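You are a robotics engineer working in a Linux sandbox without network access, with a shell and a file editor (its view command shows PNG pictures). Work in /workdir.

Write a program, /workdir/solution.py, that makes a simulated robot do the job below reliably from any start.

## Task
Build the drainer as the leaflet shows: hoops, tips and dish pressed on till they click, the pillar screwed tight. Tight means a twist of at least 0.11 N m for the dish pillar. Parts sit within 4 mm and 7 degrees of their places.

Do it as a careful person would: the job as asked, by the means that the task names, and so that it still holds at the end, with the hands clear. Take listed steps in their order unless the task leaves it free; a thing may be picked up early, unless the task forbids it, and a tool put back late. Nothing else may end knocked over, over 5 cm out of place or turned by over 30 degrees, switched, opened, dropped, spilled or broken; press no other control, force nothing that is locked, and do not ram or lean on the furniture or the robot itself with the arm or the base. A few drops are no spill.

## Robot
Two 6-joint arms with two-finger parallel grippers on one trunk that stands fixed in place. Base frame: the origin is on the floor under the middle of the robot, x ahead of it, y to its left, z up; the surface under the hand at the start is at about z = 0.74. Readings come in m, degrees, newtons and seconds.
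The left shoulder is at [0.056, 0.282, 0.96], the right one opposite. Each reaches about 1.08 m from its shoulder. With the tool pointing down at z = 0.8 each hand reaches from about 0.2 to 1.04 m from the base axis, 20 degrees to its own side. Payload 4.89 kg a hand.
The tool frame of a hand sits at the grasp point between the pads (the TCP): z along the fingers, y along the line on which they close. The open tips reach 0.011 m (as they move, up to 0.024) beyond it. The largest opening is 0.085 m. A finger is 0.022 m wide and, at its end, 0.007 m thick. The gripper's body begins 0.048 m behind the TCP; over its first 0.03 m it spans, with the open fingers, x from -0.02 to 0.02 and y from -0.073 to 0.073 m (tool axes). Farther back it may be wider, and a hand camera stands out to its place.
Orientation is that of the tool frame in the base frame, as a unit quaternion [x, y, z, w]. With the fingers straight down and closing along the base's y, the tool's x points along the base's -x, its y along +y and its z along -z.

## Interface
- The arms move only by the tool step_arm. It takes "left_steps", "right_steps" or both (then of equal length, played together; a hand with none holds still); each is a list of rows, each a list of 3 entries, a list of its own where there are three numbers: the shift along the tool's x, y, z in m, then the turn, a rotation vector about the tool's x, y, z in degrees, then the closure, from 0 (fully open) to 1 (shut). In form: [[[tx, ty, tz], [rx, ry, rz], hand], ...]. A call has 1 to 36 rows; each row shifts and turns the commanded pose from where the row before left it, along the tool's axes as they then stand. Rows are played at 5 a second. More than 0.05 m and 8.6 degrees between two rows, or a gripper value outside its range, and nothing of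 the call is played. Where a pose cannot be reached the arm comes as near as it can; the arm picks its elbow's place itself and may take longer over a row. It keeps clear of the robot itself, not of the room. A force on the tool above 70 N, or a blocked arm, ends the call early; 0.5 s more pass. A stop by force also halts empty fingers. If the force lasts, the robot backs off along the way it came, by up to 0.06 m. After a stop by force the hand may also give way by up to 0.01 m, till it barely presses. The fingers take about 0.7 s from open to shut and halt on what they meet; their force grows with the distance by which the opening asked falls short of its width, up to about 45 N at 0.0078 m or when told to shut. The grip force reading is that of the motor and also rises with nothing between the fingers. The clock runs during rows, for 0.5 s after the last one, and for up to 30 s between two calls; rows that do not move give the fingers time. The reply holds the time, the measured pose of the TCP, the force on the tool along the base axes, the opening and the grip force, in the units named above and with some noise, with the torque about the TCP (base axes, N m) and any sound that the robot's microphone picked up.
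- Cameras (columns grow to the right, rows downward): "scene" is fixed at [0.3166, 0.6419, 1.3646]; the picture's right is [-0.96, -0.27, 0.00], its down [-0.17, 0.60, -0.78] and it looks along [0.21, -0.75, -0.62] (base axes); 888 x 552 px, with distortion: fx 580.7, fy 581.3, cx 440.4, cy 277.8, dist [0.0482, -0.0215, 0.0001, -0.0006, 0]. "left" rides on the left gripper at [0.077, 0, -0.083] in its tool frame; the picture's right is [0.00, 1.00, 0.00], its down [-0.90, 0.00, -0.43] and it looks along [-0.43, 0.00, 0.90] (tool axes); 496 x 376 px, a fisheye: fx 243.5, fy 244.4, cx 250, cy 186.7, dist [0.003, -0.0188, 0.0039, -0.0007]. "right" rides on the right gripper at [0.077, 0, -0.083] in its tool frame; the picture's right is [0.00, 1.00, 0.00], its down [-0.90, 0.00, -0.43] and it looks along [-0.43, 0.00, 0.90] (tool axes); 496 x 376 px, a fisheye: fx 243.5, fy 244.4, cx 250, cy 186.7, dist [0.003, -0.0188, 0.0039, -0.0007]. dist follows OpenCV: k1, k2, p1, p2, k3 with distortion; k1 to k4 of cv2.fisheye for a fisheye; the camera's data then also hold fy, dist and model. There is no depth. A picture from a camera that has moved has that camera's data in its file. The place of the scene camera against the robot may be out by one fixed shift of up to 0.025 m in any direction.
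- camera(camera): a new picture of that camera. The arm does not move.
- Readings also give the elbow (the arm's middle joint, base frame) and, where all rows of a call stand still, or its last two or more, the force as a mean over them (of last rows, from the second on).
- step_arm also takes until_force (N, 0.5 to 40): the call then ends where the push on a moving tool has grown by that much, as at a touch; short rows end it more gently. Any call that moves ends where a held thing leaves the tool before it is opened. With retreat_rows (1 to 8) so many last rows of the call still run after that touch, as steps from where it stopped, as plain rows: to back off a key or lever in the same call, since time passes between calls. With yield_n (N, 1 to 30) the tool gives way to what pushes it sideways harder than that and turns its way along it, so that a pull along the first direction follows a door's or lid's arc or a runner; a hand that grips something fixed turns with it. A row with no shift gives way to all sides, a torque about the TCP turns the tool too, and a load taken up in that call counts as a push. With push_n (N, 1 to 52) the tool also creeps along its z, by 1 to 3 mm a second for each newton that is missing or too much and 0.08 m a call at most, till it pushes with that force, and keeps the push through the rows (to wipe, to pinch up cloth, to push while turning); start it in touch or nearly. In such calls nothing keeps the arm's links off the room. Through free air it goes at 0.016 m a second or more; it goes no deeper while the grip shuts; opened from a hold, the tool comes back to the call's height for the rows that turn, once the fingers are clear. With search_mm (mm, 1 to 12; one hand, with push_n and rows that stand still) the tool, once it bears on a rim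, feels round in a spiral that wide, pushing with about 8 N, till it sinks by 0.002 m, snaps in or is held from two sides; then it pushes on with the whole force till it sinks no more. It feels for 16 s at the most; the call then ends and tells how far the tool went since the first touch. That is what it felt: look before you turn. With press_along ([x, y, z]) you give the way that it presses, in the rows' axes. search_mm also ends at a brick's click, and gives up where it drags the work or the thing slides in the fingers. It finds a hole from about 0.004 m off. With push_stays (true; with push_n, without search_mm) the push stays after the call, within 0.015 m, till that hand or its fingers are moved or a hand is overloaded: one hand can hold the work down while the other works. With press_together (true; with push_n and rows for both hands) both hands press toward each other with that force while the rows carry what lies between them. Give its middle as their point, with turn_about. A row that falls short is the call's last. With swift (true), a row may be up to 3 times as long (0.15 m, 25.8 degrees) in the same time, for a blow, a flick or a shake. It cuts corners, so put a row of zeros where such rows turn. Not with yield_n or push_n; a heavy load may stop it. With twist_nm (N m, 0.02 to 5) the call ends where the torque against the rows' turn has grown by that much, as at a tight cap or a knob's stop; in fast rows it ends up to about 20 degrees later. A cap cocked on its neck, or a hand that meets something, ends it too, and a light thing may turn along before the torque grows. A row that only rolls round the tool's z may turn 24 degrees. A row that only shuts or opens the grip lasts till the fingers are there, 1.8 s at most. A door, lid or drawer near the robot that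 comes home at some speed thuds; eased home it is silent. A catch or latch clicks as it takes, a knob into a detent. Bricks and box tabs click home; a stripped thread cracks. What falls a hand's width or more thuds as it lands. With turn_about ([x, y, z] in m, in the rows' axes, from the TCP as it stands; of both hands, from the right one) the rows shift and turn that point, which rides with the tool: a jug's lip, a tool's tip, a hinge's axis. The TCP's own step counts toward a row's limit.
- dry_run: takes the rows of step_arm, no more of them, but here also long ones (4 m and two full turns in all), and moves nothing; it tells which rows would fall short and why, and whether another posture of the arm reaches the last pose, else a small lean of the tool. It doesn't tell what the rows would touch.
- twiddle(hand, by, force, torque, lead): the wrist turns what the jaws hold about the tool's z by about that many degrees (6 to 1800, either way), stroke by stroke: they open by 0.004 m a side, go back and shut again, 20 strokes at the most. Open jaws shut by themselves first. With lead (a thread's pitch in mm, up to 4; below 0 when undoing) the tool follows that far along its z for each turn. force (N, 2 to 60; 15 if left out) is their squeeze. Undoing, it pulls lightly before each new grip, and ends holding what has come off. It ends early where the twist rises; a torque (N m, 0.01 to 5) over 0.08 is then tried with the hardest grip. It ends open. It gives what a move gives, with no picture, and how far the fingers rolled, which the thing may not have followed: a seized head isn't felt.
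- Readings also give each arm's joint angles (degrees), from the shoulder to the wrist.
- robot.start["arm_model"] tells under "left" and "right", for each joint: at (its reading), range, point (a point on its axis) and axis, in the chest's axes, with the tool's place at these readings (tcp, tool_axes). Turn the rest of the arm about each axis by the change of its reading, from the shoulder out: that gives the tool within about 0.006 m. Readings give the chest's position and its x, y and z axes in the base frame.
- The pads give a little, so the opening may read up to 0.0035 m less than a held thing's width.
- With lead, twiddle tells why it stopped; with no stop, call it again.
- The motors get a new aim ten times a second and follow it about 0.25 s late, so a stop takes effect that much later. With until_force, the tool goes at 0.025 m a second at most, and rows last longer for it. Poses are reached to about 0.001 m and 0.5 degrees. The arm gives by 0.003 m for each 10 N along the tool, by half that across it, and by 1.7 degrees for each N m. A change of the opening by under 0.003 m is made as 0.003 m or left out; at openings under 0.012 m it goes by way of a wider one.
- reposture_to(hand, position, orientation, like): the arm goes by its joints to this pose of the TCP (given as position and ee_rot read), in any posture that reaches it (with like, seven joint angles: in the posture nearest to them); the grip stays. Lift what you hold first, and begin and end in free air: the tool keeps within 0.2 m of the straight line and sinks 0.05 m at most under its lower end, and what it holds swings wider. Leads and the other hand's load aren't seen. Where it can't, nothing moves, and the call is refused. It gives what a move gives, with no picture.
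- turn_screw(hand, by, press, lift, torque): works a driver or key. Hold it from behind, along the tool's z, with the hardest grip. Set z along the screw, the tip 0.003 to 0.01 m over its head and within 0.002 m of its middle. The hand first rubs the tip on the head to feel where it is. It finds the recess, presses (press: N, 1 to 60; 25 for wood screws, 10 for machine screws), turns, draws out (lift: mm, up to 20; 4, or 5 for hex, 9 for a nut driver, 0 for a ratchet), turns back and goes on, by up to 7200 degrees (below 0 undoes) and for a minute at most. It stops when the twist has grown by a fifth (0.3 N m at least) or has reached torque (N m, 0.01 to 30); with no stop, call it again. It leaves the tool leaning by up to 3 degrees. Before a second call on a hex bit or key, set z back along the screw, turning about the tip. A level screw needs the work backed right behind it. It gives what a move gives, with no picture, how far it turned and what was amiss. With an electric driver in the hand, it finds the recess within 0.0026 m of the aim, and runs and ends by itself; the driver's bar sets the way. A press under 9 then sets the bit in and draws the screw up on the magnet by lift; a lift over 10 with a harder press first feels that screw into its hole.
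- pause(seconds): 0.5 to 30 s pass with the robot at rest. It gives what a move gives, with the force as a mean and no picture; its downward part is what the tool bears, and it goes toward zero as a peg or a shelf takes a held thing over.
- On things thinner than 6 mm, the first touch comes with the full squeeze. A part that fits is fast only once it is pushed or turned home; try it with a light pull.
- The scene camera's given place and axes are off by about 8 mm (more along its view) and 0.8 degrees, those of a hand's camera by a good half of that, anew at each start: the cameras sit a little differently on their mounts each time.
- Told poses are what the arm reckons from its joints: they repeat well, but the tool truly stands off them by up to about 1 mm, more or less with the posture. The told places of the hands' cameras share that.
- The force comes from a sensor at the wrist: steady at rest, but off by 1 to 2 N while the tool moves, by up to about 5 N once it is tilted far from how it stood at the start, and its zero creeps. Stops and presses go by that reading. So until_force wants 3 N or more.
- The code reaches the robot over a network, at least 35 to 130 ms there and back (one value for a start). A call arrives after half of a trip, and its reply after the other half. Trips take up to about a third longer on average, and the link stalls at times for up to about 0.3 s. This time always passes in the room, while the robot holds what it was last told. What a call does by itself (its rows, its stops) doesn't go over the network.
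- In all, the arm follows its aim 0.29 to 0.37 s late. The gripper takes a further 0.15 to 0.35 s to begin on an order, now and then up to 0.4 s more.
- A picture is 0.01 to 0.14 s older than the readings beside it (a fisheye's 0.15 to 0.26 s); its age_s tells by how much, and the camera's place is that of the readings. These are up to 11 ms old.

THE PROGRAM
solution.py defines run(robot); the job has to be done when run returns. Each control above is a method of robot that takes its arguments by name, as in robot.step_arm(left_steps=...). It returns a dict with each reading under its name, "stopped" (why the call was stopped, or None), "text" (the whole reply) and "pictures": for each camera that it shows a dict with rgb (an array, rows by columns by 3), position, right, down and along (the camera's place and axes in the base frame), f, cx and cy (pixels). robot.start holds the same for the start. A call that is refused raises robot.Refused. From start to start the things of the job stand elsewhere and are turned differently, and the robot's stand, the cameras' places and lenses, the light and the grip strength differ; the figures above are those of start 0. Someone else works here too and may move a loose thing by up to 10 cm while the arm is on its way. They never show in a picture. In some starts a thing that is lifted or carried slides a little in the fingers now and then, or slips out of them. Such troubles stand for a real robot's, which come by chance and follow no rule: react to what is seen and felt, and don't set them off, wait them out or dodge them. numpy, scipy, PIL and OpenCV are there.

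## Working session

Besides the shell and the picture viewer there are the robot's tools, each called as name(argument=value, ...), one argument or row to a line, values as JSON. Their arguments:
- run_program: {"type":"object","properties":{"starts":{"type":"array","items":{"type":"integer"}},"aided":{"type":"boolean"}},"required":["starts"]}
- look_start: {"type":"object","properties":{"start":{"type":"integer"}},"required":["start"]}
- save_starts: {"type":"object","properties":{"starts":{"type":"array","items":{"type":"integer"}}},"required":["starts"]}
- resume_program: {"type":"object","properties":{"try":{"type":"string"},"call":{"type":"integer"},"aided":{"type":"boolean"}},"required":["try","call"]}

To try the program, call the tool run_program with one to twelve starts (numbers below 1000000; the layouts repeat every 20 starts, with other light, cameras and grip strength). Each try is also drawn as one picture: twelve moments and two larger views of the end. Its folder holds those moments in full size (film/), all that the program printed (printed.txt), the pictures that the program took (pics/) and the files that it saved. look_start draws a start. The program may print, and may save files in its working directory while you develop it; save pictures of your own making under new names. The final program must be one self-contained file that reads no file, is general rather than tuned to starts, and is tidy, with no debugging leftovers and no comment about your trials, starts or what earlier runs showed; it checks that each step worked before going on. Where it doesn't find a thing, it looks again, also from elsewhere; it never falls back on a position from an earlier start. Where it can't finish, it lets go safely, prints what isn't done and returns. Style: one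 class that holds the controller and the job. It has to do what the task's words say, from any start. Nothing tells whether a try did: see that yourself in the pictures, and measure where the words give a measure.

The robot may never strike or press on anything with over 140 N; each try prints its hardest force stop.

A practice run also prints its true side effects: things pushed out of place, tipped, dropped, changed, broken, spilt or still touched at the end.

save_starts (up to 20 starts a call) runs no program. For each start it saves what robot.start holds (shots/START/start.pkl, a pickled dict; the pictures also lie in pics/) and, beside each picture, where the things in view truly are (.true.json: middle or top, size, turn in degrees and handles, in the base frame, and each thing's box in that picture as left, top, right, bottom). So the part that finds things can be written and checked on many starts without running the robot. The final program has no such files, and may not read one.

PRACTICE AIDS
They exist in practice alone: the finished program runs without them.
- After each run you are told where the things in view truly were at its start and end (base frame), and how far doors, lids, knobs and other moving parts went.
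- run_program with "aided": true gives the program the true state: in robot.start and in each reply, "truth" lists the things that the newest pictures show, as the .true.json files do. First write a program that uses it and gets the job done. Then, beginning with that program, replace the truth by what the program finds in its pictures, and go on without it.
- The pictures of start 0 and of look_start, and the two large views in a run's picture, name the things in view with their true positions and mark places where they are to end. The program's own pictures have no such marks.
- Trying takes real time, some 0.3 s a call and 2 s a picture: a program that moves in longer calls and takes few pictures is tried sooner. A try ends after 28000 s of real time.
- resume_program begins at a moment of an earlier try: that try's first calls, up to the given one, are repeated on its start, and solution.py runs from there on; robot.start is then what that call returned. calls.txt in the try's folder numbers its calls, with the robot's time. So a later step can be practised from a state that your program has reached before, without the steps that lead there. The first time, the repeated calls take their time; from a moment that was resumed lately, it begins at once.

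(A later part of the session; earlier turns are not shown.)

View /workdir/v/sc0.png

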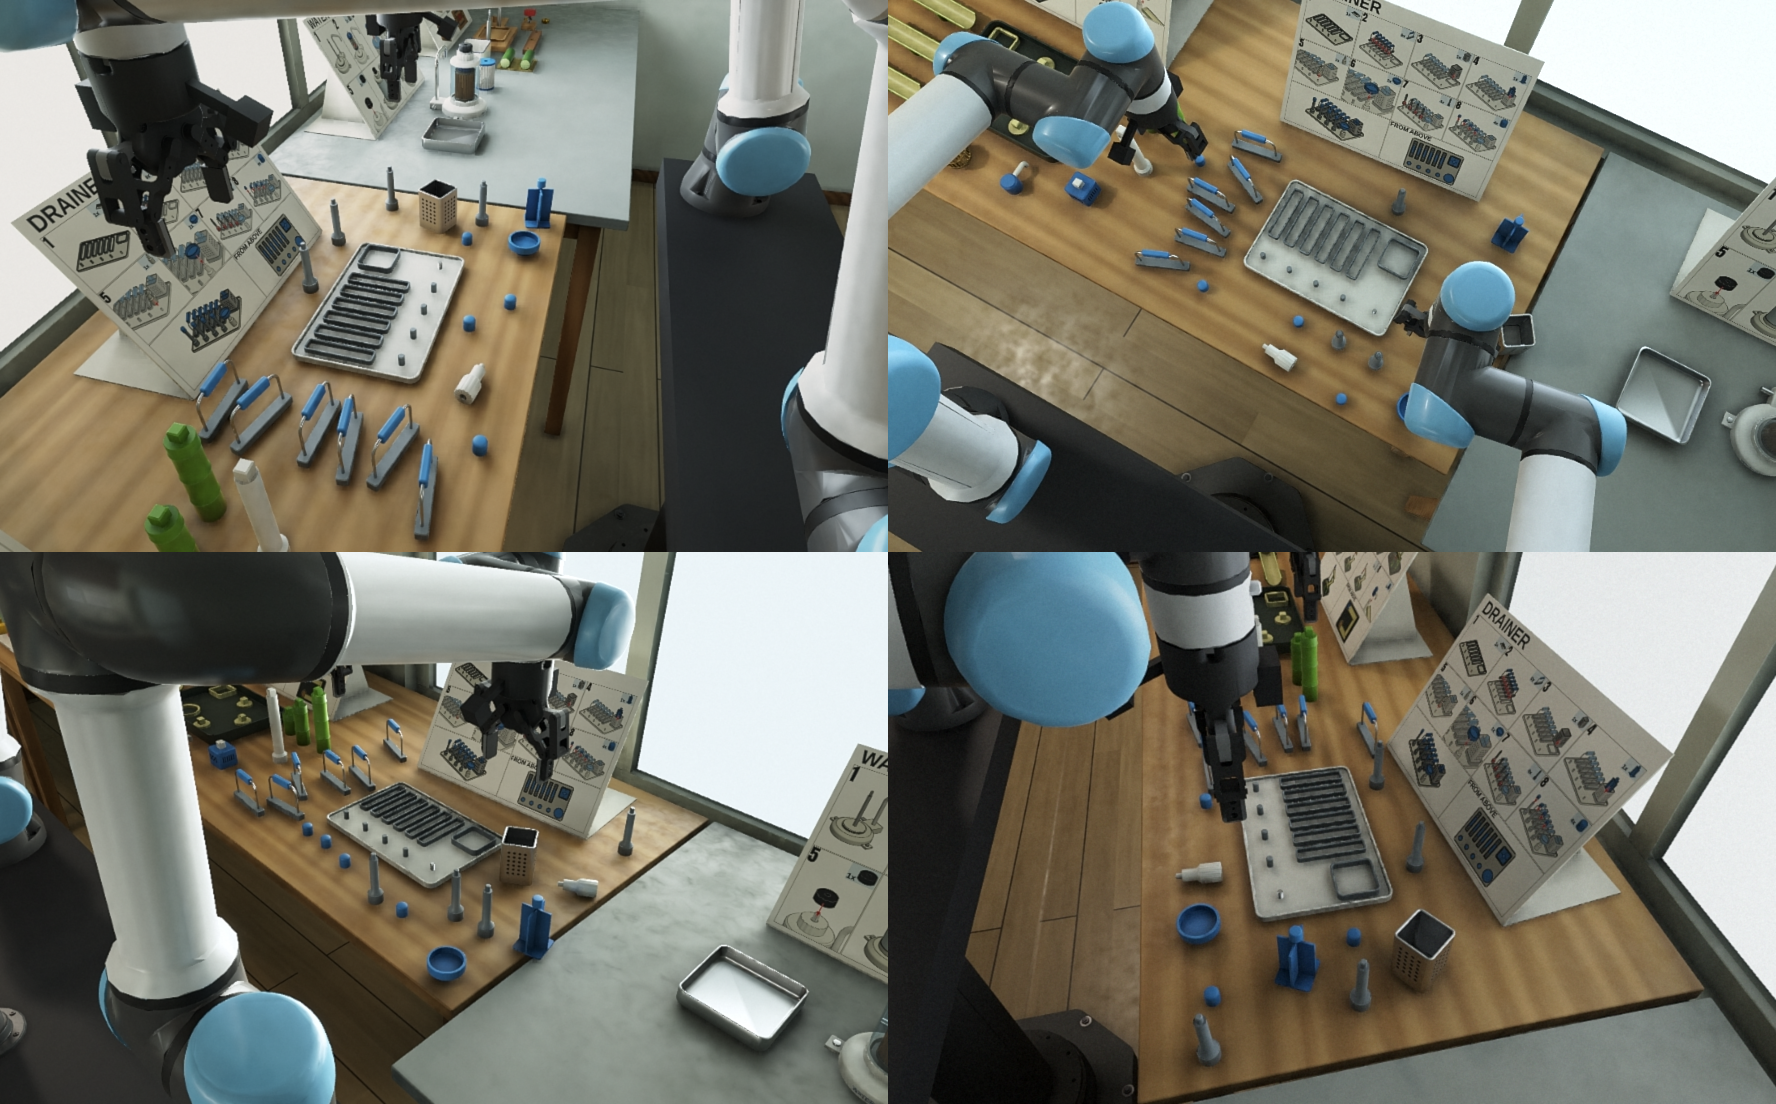

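View /workdir/v/sc1.png

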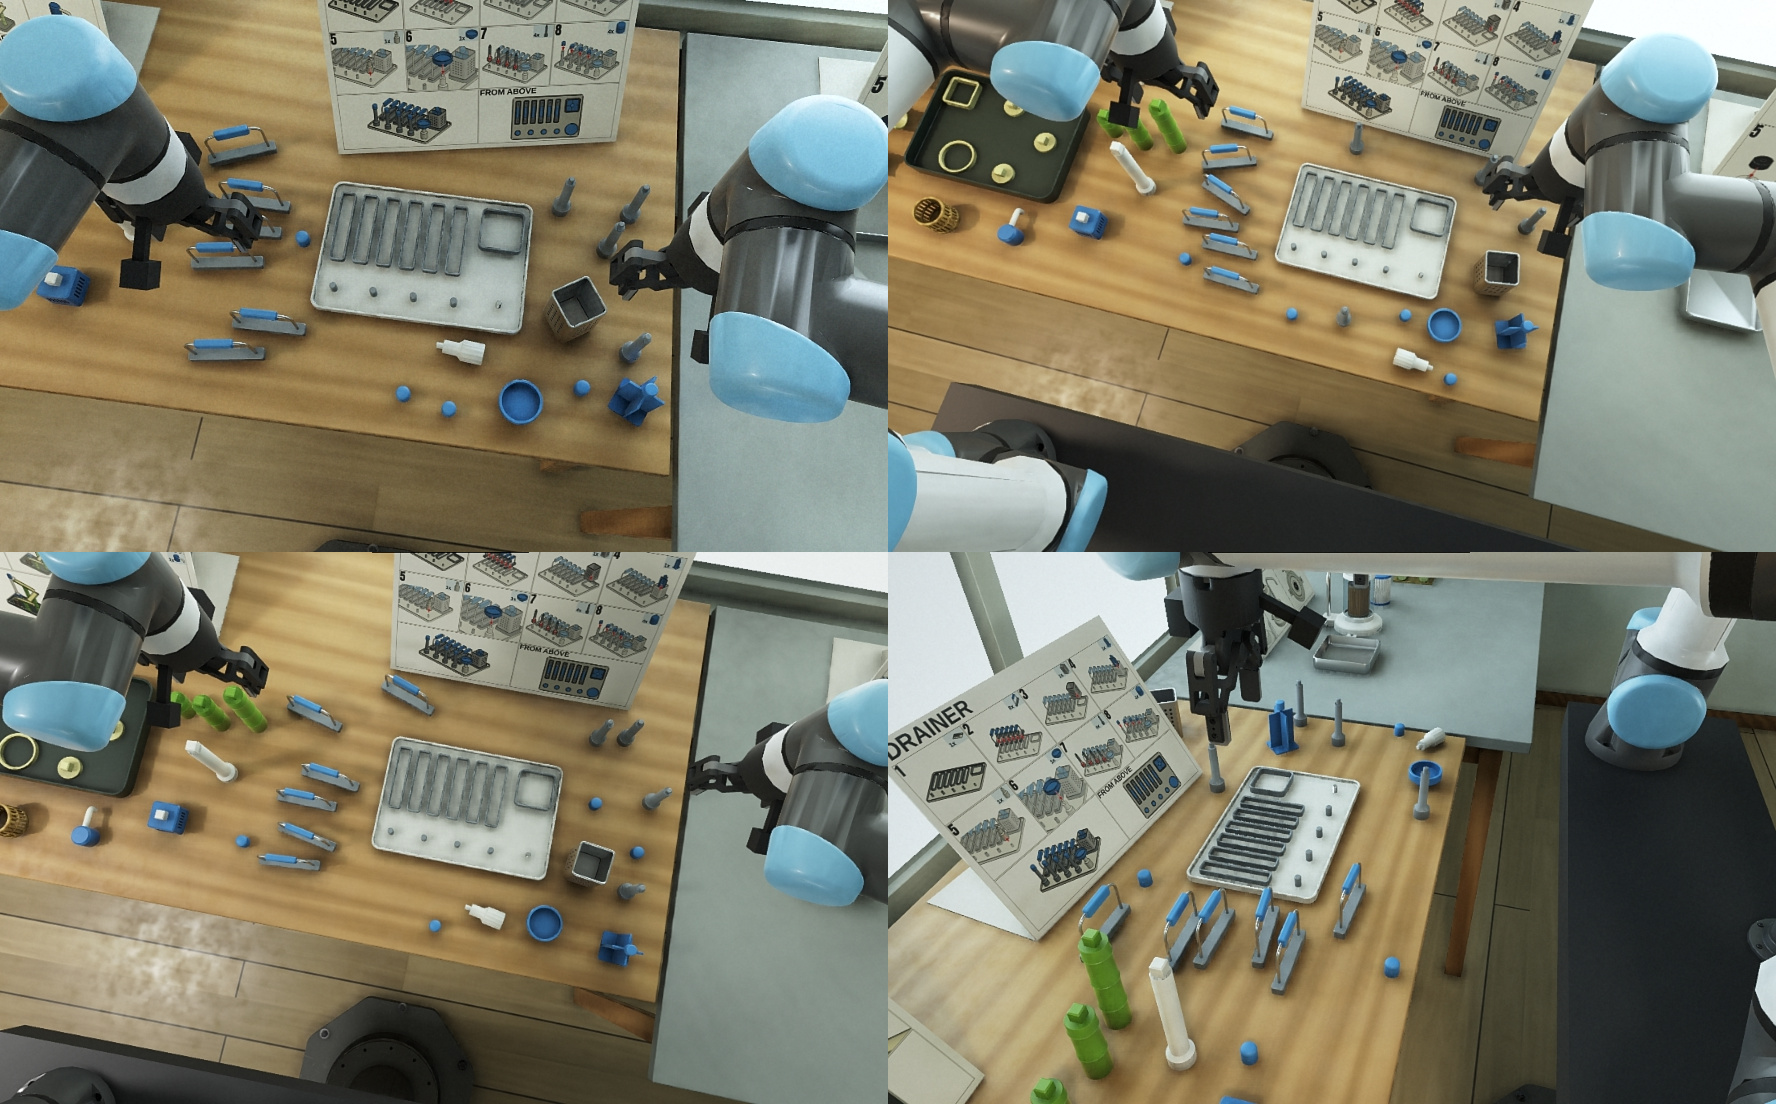

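View /workdir/v/sc2.png

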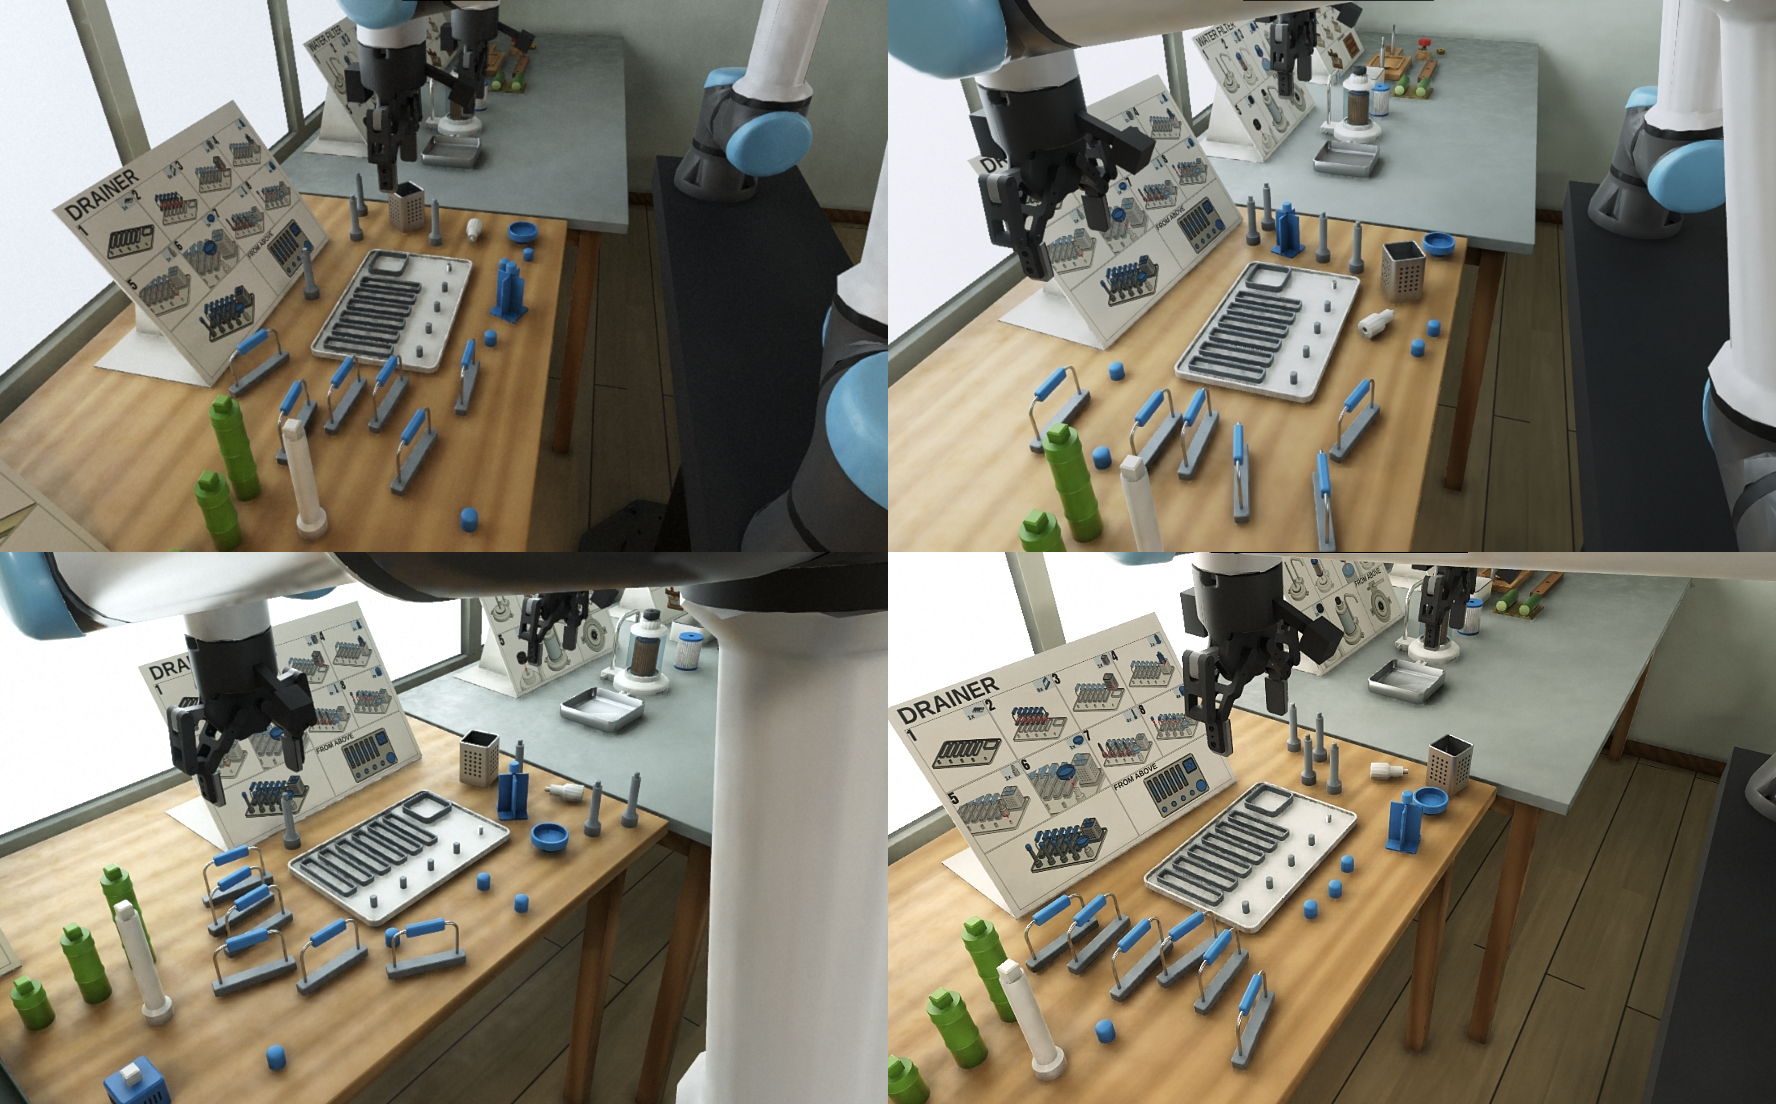

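View /workdir/v/sc3.png

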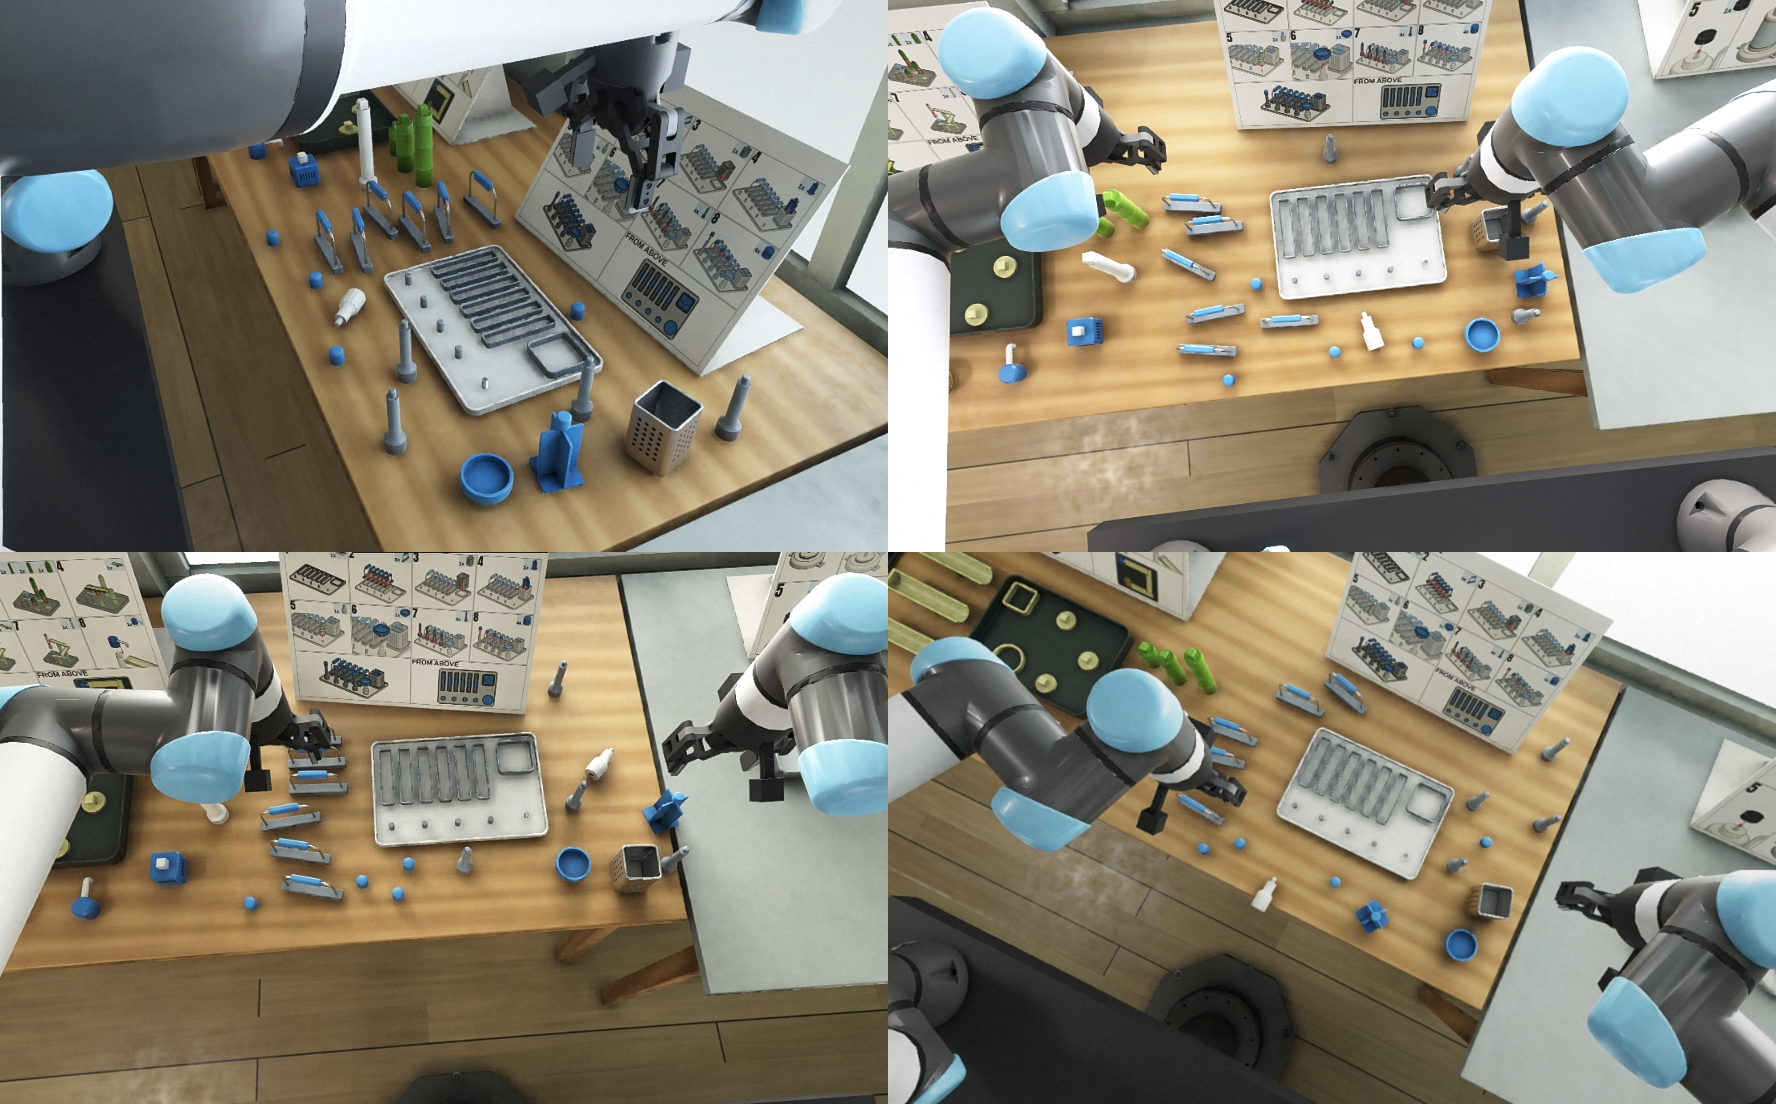

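View /workdir/v/sc4.png

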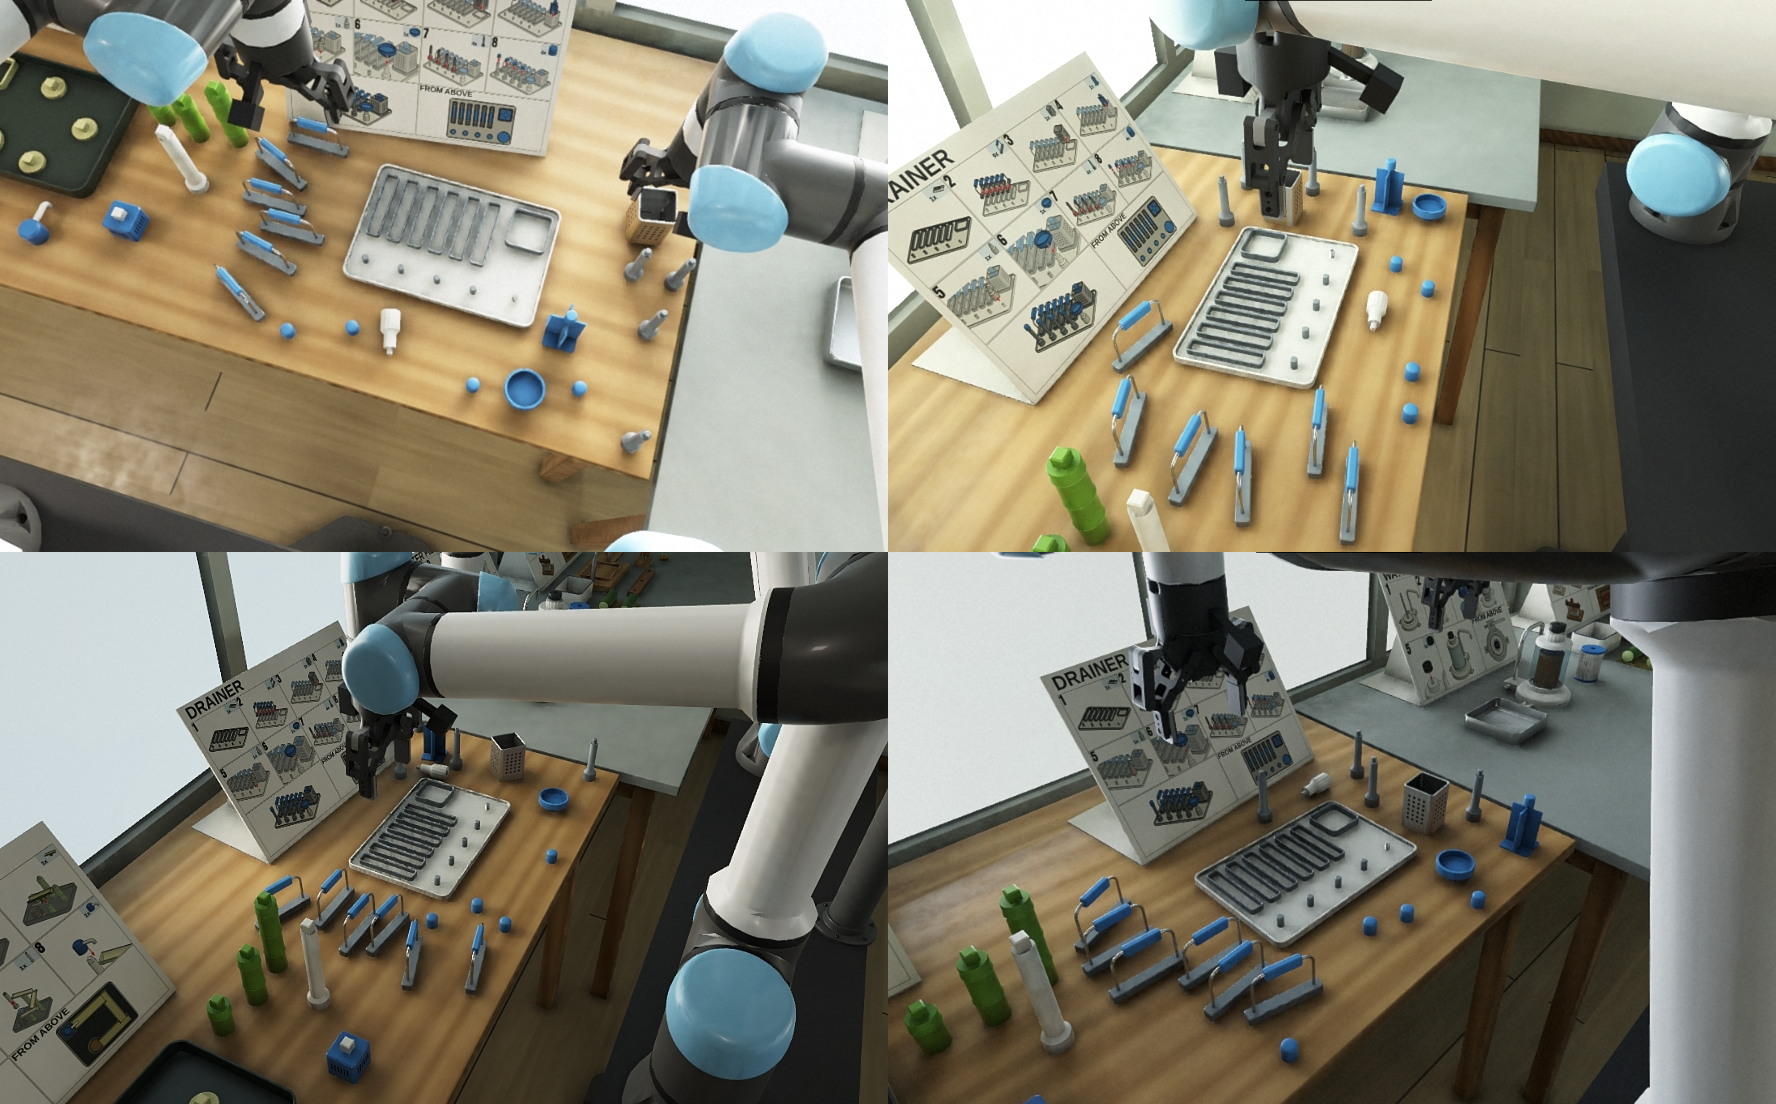

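```bash
cd /workdir; mkdir -p dev; cat > dev/base.py <<'EOF'
import numpy as np, cv2, pickle, time
from scipy.spatial.transform import Rotation as Rot

DOWN = np.array([[-1., 0, 0], [0, 1, 0], [0, 0, -1]])
def rz(d): return Rot.from_euler('z', d, degrees=True).as_matrix()
def ry(d): return Rot.from_euler('y', d, degrees=True).as_matrix()
def rx(d): return Rot.from_euler('x', d, degrees=True).as_matrix()
def down(yaw=0, pitch=0): return rz(yaw) @ ry(-pitch) @ DOWN

class Ctl:
    def __init__(s, robot):
        s.r = robot; s.last = robot.start
        s.p = {h: np.array(robot.start[h+'_position']) for h in ('left','right')}
        s.R = {h: Rot.from_quat(robot.start[h+'_ee_rot']).as_matrix() for h in ('left','right')}
        s.g = {h: 0. for h in ('left','right')}
        s.shots = []
    def rows(s, h, p, R, g, step=0.04, ang=8):
        p0, R0 = s.p[h], s.R[h]
        rv = Rot.from_matrix(R0.T @ R).as_rotvec(degrees=True)
        n = max(1, int(np.ceil(max(np.linalg.norm(p-p0)/step, np.linalg.norm(rv)/ang))))
        out = []
        for i in range(n):
            Ri = R0 @ Rot.from_rotvec(rv*i/n, degrees=True).as_matrix()
            out.append([(Ri.T @ (p-p0)/n).tolist(), (rv/n).tolist(), float(g)])
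        s.p[h], s.R[h], s.g[h] = np.array(p), R, g
        return out
    def move(s, h, p=None, R=None, g=None, step=0.04, ang=8, still=0, show=False, **kw):
        p = s.p[h] if p is None else np.array(p, float)
        R = s.R[h] if R is None else R
        g = s.g[h] if g is None else g
        rows = s.rows(h, p, R, g, step, ang) + [[[0,0,0],[0,0,0],float(g)]]*still
        while rows:
            s.last = s.r.step_arm(**{h+'_steps': rows[:36]}, **kw); rows = rows[36:]
        if s.last['stopped'] or kw: s.sync(h)
        if show or s.last['stopped']: s.show(h)
        return s.last
    def sync(s, h):
        s.p[h] = np.array(s.last[h+'_position']); s.R[h] = Rot.from_quat(s.last[h+'_ee_rot']).as_matrix()
    def show(s, h, tag=''):
        L = s.last
        ex = [l for l in L['text'].split('\n') if not l.startswith(('left_','right_','chest','time_s'))]
        print(tag, L['time_s'], h, L[h+'_position'], 'F', L[h+'_force'], 'T', L[h+'_wrist_torque'], 'w', L[h+'_gripper_width'], L[h+'_grip_force'], L['stopped'], ex)
    def pic(s, cam, tag=''):
        r = s.r.camera(camera=cam)
        P = dict(r['pictures'][cam]); P['tag'] = tag; P['cam'] = cam
        P['read'] = {k: v for k, v in r.items() if k != 'pictures'}
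        s.shots.append(P); return P
    def save(s): pickle.dump(s.shots, open('shots.pkl', 'wb'))
EOF
cat > dev/e1.py <<'EOF'
def run(robot):
    c = Ctl(robot)
    r = c.move('left', [0.55, 0.45, 1.1], down(0))
    print(r['text'], r.keys(), r['pictures'].keys())
    h='right'
    c.move(h, [0.55,-0.1,1.05], down(0), show=True, still=1); c.pic(h,'top')
    c.move(h, [0.60,-0.0,0.95], down(0,40), show=True, still=1); c.pic(h,'leaf')
    for y in (0.09,0.0,-0.09,-0.16):
        for x,z in ((0.78,0.97),(0.76,0.90)):
            c.move(h, [x,y,z], down(0,35), show=True, still=1); c.pic(h,'leaf')
    c.move(h, [0.6,-0.05,0.95], down(0), show=True, still=1); c.pic(h,'tray')
    c.move(h, [0.56,0.0,0.82], down(0), show=True, still=1); c.pic(h,'tray')
    c.move(h, [0.56,-0.12,0.82], down(0), show=True, still=1); c.pic(h,'tray')
    c.move(h, [0.63,-0.12,0.82], down(0), show=True, still=1); c.pic(h,'tray')
    c.move(h, [0.63,0.0,0.82], down(0), show=True, still=1); c.pic(h,'tray')
    c.move(h, [0.63,0.0,0.9], down(0))
    c.move(h, [0.47,0.07,0.9], down(0))
    c.move(h, [0.45,0.07,0.80], down(0), show=True, still=1); c.pic(h,'pillar')
    c.move(h, [0.45,0.07,0.9], down(0))
    c.move(h, [0.42,-0.25,0.88], down(0), show=True, still=1); c.pic(h,'dish')
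    c.move(h, [0.58,-0.28,0.88], down(0), show=True, still=1); c.pic(h,'cup')
    c.pic('scene')
    c.save()
EOF
cat dev/base.py dev/e1.py > solution.py
python3 - <<'EOF'
import pickle,numpy as np
P=pickle.load(open('/workdir/shots/0/start.pkl','rb'))['pictures']['scene']
def bp(u,v,z=0.74):
    d=P['along']+P['right']*(u-P['cx'])/P['f']+P['down']*(v-P['cy'])/P['fy']
    return P['position']+d*(z-P['position'][2])/d[2]
for uv in [(195,398),(320,235),(75,372),(292,355),(415,383),(463,257),(358,243),(470,385),(524,243)]: print(uv,bp(*uv))
EOF
```

```text
(195, 398) [0.7784019  0.23325177 0.74      ]
(320, 235) [ 0.77982794 -0.17360194  0.74      ]
(75, 372) [0.9715738  0.23781976 0.74      ]
(292, 355) [0.68762736 0.124377   0.74      ]
(415, 383) [0.4964882  0.12723437 0.74      ]
(463, 257) [ 0.50205538 -0.17831588  0.74      ]
(358, 243) [ 0.70062846 -0.16840601  0.74      ]
(470, 385) [0.42126001 0.11013559 0.74      ]
(524, 243) [ 0.4031022  -0.25100073  0.74      ]
```

```bash
cd /workdir; sed -i 's/((0.78,0.97),(0.76,0.90))/((0.80,0.97),(0.76,0.89))/' dev/e1.py; cat dev/base.py dev/e1.py > solution.py
```

```text
(no output)
```

run_program(
  starts=[0],
)

```text
start 0: the program ran to its end; ended at 38 s after 41 calls; force stops 0; side effects: none; picture: runs/002_start0/film.png
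truly, at the start (base frame, m): cup peg middle [0.728, -0.03, 0.787], turned -39.0 degrees; cup peg middle [0.737, -0.169, 0.787], turned 123.0 degrees; cup peg middle [0.492, -0.301, 0.787], turned -118.0 degrees; cup peg middle [0.68, -0.308, 0.787], turned 179.0 degrees; chopstick cup middle [0.574, -0.277, 0.78], turned 158.0 degrees; cup divider middle [0.389, -0.334, 0.787], turned 103.0 degrees; plate hoop middle [0.431, 0.285, 0.776], turned -171.0 degrees; plate hoop middle [0.485, 0.243, 0.776], turned 166.0 degrees; plate hoop middle [0.542, 0.247, 0.776], turned -169.0 degrees; plate hoop middle [0.588, 0.236, 0.776], turned 179.0 degrees; plate hoop middle [0.726, 0.235, 0.776], turned -178.0 degrees; plate hoop middle [0.666, 0.242, 0.776], turned 166.0 degrees; peg tip middle [0.449, -0.007, 0.751], turned 112.0 degrees; peg tip middle [0.397, -0.074, 0.751], turned -69.0 degrees; peg tip middle [0.386, 0.205, 0.751], turned -23.0 degrees; peg tip middle [0.505, -0.229, 0.751], turned 145.0 degrees
truly, at the end (base frame, m): cup peg middle [0.728, -0.03, 0.787], turned -39.0 degrees; cup peg middle [0.737, -0.169, 0.787], turned 123.0 degrees; cup peg middle [0.492, -0.301, 0.787], turned -118.0 degrees; cup peg middle [0.68, -0.308, 0.787], turned 179.0 degrees; chopstick cup middle [0.574, -0.277, 0.78], turned 158.0 degrees; cup divider middle [0.389, -0.334, 0.787], turned 103.0 degrees; plate hoop middle [0.431, 0.285, 0.776], turned -171.0 degrees; plate hoop middle [0.485, 0.243, 0.776], turned 166.0 degrees; plate hoop middle [0.542, 0.247, 0.776], turned -169.0 degrees; plate hoop middle [0.588, 0.236, 0.776], turned 179.0 degrees; plate hoop middle [0.726, 0.235, 0.776], turned -178.0 degrees; plate hoop middle [0.666, 0.242, 0.776],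 turned 166.0 degrees; peg tip middle [0.449, -0.007, 0.751], turned 112.0 degrees; peg tip middle [0.397, -0.074, 0.751], turned -69.0 degrees; peg tip middle [0.386, 0.205, 0.751], turned -23.0 degrees; peg tip middle [0.505, -0.229, 0.751], turned 145.0 degrees
ight [0.7598, 0.0891, 0.8897] F [-0.6, 1.1, -3.9] T [-0.09, -0.37, -0.03] w 0.0853 0.0 None ["right joints allow a turn about the tool's z of: [140.0, -200.0]"]
 11.2 right [0.8, -0.0009, 0.9695] F [-0.7, 0.9, -4.1] T [-0.08, -0.41, -0.03] w 0.0853 0.0 None ["right joints allow a turn about the tool's z of: [150.0, -190.0]"]
 12.8 right [0.7601, -0.0001, 0.8897] F [-1.4, 0.7, -3.9] T [-0.06, -0.45, -0.01] w 0.0853 0.0 None ["right joints allow a turn about the tool's z of: [150.0, -190.0]"]
 14.5 right [0.8002, -0.0907, 0.9693] F [-0.6, 0.9, -4.2] T [-0.08, -0.41, -0.06] w 0.0853 0.0 None ["right joints allow a turn about the tool's z of: [160.0, -190.0]"]
 16.0 right [0.7605, -0.0903, 0.8894] F [-1.1, 0.7, -4.2] T [-0.01, -0.46, 0.0] w 0.0853 0.0 None ["right joints allow a turn about the tool's z of: [160.0, -190.0]"]
 17.5 right [0.8001, -0.1602, 0.9695] F [-1.5, 0.8, -4.4] T [-0.06, -0.52, -0.02] w 0.0853 0.0 None ["right joints allow a turn about the tool's z of: [160.0, -180.0]"]
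 19.0 right [0.76, -0.1604, 0.8895] F [-1.1, 0.6, -4.2] T [-0.03, -0.45, -0.01] w 0.0853 0.0 None ["right joints allow a turn about the tool's z of: [160.0, -180.0]"]
 21.1 right [0.5997, -0.0509, 0.9499] F [-0.3, 0.5, -0.4] T [-0.07, -0.06, 0.0] w 0.0853 0.1 None ["right joints allow a turn about the tool's z of: [150.0, -190.0]"]
 22.9 right [0.5606, -0.0011, 0.8195] F [-0.4, 0.4, -0.2] T [-0.04, -0.06, 0.01] w 0.0853 0.0 None ["right joints allow a turn about the tool's z of: [140.0, -200.0]"]
 24.4 right [0.5601, -0.1209, 0.8197] F [0.0, 0.6, -0.3] T [-0.06, -0.01, 0.0] w 0.0853 0.0 None ["right joints allow a turn about the tool's z of: [150.0, -190.0]"]
 25.7 right [0.6307, -0.1205, 0.8197] F [-0.6, 0.5, -0.3] T [-0.08, -0.08, 0.0] w 0.0853 0.1 None ["right joints allow a turn about the tool's z of: [160.0, -190.0]"]
 27.2 right [0.6301, 0.0, 0.8193] F [0.1, -0.2, -0.5] T [0.03, -0.01, 0.01] w 0.0853 0.0 None ["right joints allow a turn about the tool's z of: [150.0, -200.0]"]
 31.7 right [0.4502, 0.0692, 0.7997] F [-0.4, 0.6, 0.2] T [-0.06, -0.08, 0.03] w 0.0853 0.0 None ["right joints allow a turn about the tool's z of: [130.0, -210.0]"]
 35.6 right [0.4207, -0.2511, 0.8796] F [-0.4, 1.0, -0.1] T [-0.12, -0.06, 0.01] w 0.0853 0.0 None ["right joints allow a turn about the tool's z of: [170.0, -180.0]"]
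 37.6 right [0.5808, -0.2809, 0.8794] F [-0.8, 0.7, -0.8] T [-0.08, -0.14, 0.0] w 0.0853 0.0 None ["right joints allow a turn about the tool's z of: [170.0, -170.0]"]
```

```bash
cd /workdir; ls runs/002_start0 runs/002_start0/pics | head -60; head -c 2500 runs/002_start0/printed.txt; head -5 runs/002_start0/calls.txt | cut -c1-300
python3 - <<'EOF'
import pickle,cv2,numpy as np
S=pickle.load(open('/workdir/runs/002_start0/shots.pkl','rb'))
ims=[s['rgb'][::-1,::-1] for s in S if s['tag']=='leaf']
cv2.imwrite('/workdir/v/a.png',np.vstack([np.hstack(ims[3*i:3*i+3]) for i in range(3)])[:,:,::-1])
EOF
```

```text
runs/002_start0:
calls.txt
film
film.png
pics
printed.txt
shots.pkl
solution.py

runs/002_start0/pics:
000_left.json
000_left.png
000_right.json
000_right.png
000_scene.json
000_scene.png
003_right.json
003_right.png
006_right.json
006_right.png
008_right.json
008_right.png
010_right.json
010_right.png
013_right.json
013_right.png
015_right.json
015_right.png
017_right.json
017_right.png
019_right.json
019_right.png
022_right.json
022_right.png
024_right.json
024_right.png
026_right.json
026_right.png
029_right.json
029_right.png
031_right.json
031_right.png
033_right.json
033_right.png
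035_right.json
035_right.png
040_right.json
040_right.png
044_right.json
044_right.png
046_right.json
046_right.png
047_scene.json
047_scene.png
time_s: 1.9
left_position: [0.5498, 0.4498, 1.1002]
left_ee_rot: [-0.001, 1.0, -0.002, 0.001]
left_force: [0.0, -0.2, 0.3]
left_wrist_torque: [0.06, -0.02, -0.02]
left_gripper_width: 0.0853
left_grip_force: 0.1
left_joint angles: [-19.4, -2.4, 0.0, 98.7, 96.3, 89.8, -19.4]
left_elbow: [0.0449, 0.407, 1.3851]
right_position: [0.6459, -0.3108, 0.9943]
right_ee_rot: [0.0, 1.0, 0.001, 0.0]
right_force: [-0.4, 0.5, -0.3]
right_wrist_torque: [-0.06, -0.07, 0.02]
right_gripper_width: 0.0853
right_grip_force: 0.1
right_joint angles: [-2.5, 15.3, 0.0, 94.7, 110.0, 89.9, -2.5]
right_elbow: [0.172, -0.418, 1.37]
left joints allow a turn about the tool's z of: [150.0, -190.0]
chest position: [0.0002, 0.0001, 0.96]
chest axes: [[1.0, 0.0001, 0.0], [-0.0001, 1.0, 0.0], [0.0, 0.0, 1.0]] dict_keys(['stopped', 'text', 'time_s', 'left_position', 'left_ee_rot', 'left_force', 'left_wrist_torque', 'left_gripper_width', 'left_grip_force', 'left_joint angles', 'left_elbow', 'right_position', 'right_ee_rot', 'right_force', 'right_wrist_torque', 'right_gripper_width', 'right_grip_force', 'right_joint angles', 'right_elbow', "left joints allow a turn about the tool's z of", 'chest position', 'chest axes', 'pictures']) dict_keys([])
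 4.0 right [0.5493, -0.1005, 1.0496] F [0.0, 0.6, -0.2] T [-0.07, -0.01, 0.0] w 0.0853 0.1 None ["right joints allow a turn about the tool's z of: [150.0, -190.0]"]
 5.9 right [0.6, -0.0002, 0.9495] F [-1.1, 0.4, -4.5] T [0.0, -0.51, 0.02] w 0.0853 0.0 None ["right joints allow a turn about the tool's z of: [140.0, -200.0]"]
 8.0 right [0.7999, 0.0887, 0.9693] F [-1.2, 0.5, -3.8] T [-0.05, -0.41, -0.01] w 0.0853 0.1 None ["right joints allow a turn about the tool's z of: [150.0, -200.0]"]
 9.5 right [0.7598, 0.0891, 0.8897] F [-0.6, 1.1, -3.9] T [-0.09, -0.37, -0.03] w 0.0853 0.0 None ["right joints allow a turn about the tool's z of: [140.0, -200.0]"]
 11.2 right [0.8, -0.0009, 0.9695] F [-0.7, 0.9, -4.1] T [-0.08, -0.41, -0.03] w 0.0853 0.0 None ["right joints allow a turn about the tool's z of: [150.0, -190.0]"]
 12.8 right [0.7601, -0.0001, 0.8897] F [-1.4, 0.7, -3.9] T [-0.06, -0.45, -0.01] w 0.0853 0.0 None ["right joints allow a turn about the tool's z of: [150.0, -190.0]"]
 14.5 right [0.8002, -0.0907, 0.9693] F [-0.6, 0.9, -4.2] T [-0.08, -0.41, -0.06] w 0.0853 0.0 None ["right joints allow a turn about the tool's z of: [160.0, -190.0]"]
 16.0 right [0.7605, -0.0903, 0.8894] F [-1.1, 0.7, -4.2] T [-0.01, -0.46, 0.0] w 0.0853 0.0 None ["right joi1 1.9 s step_arm
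2 4.0 s step_arm
3 4.0 s camera
4 5.9 s step_arm
5 5.9 s camera
```

View /workdir/v/a.png

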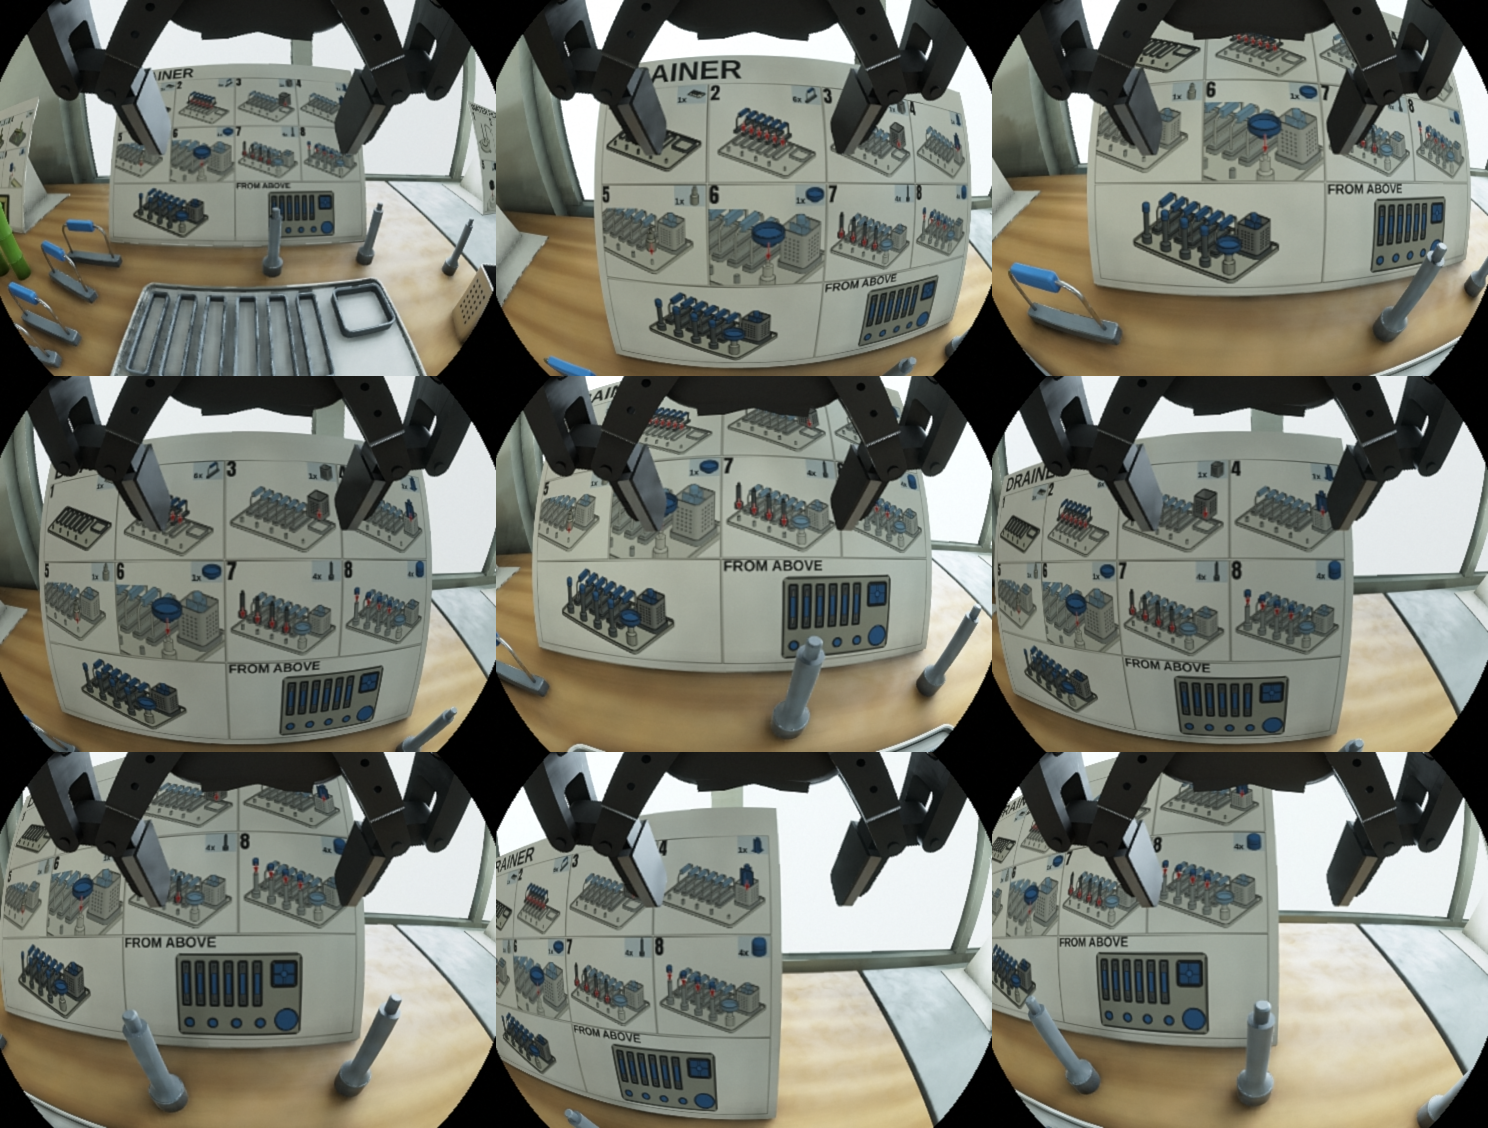

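```bash
cd /workdir; python3 - <<'EOF'
import pickle,cv2,numpy as np
S=pickle.load(open('/workdir/runs/002_start0/shots.pkl','rb'))
ims=[cv2.resize(s['rgb'][::-1,::-1],None,fx=1.3,fy=1.3,interpolation=cv2.INTER_CUBIC) for s in S if s['tag'] in('top','tray','pillar','dish','cup')]
cv2.imwrite('/workdir/v/a.png',np.vstack([np.hstack(ims[3*i:3*i+3]) for i in range(3)])[:,:,::-1])
L=[s['rgb'][::-1,::-1] for s in S if s['tag']=='leaf']
a=cv2.resize(L[1][180:290,100:330],None,fx=5,fy=5,interpolation=cv2.INTER_CUBIC)
b=cv2.resize(L[5][180:290,120:350],None,fx=5,fy=5,interpolation=cv2.INTER_CUBIC)
cv2.imwrite('/workdir/v/b.png',np.vstack([a,b])[:,:,::-1])
EOF
```

```text
(no output)
```

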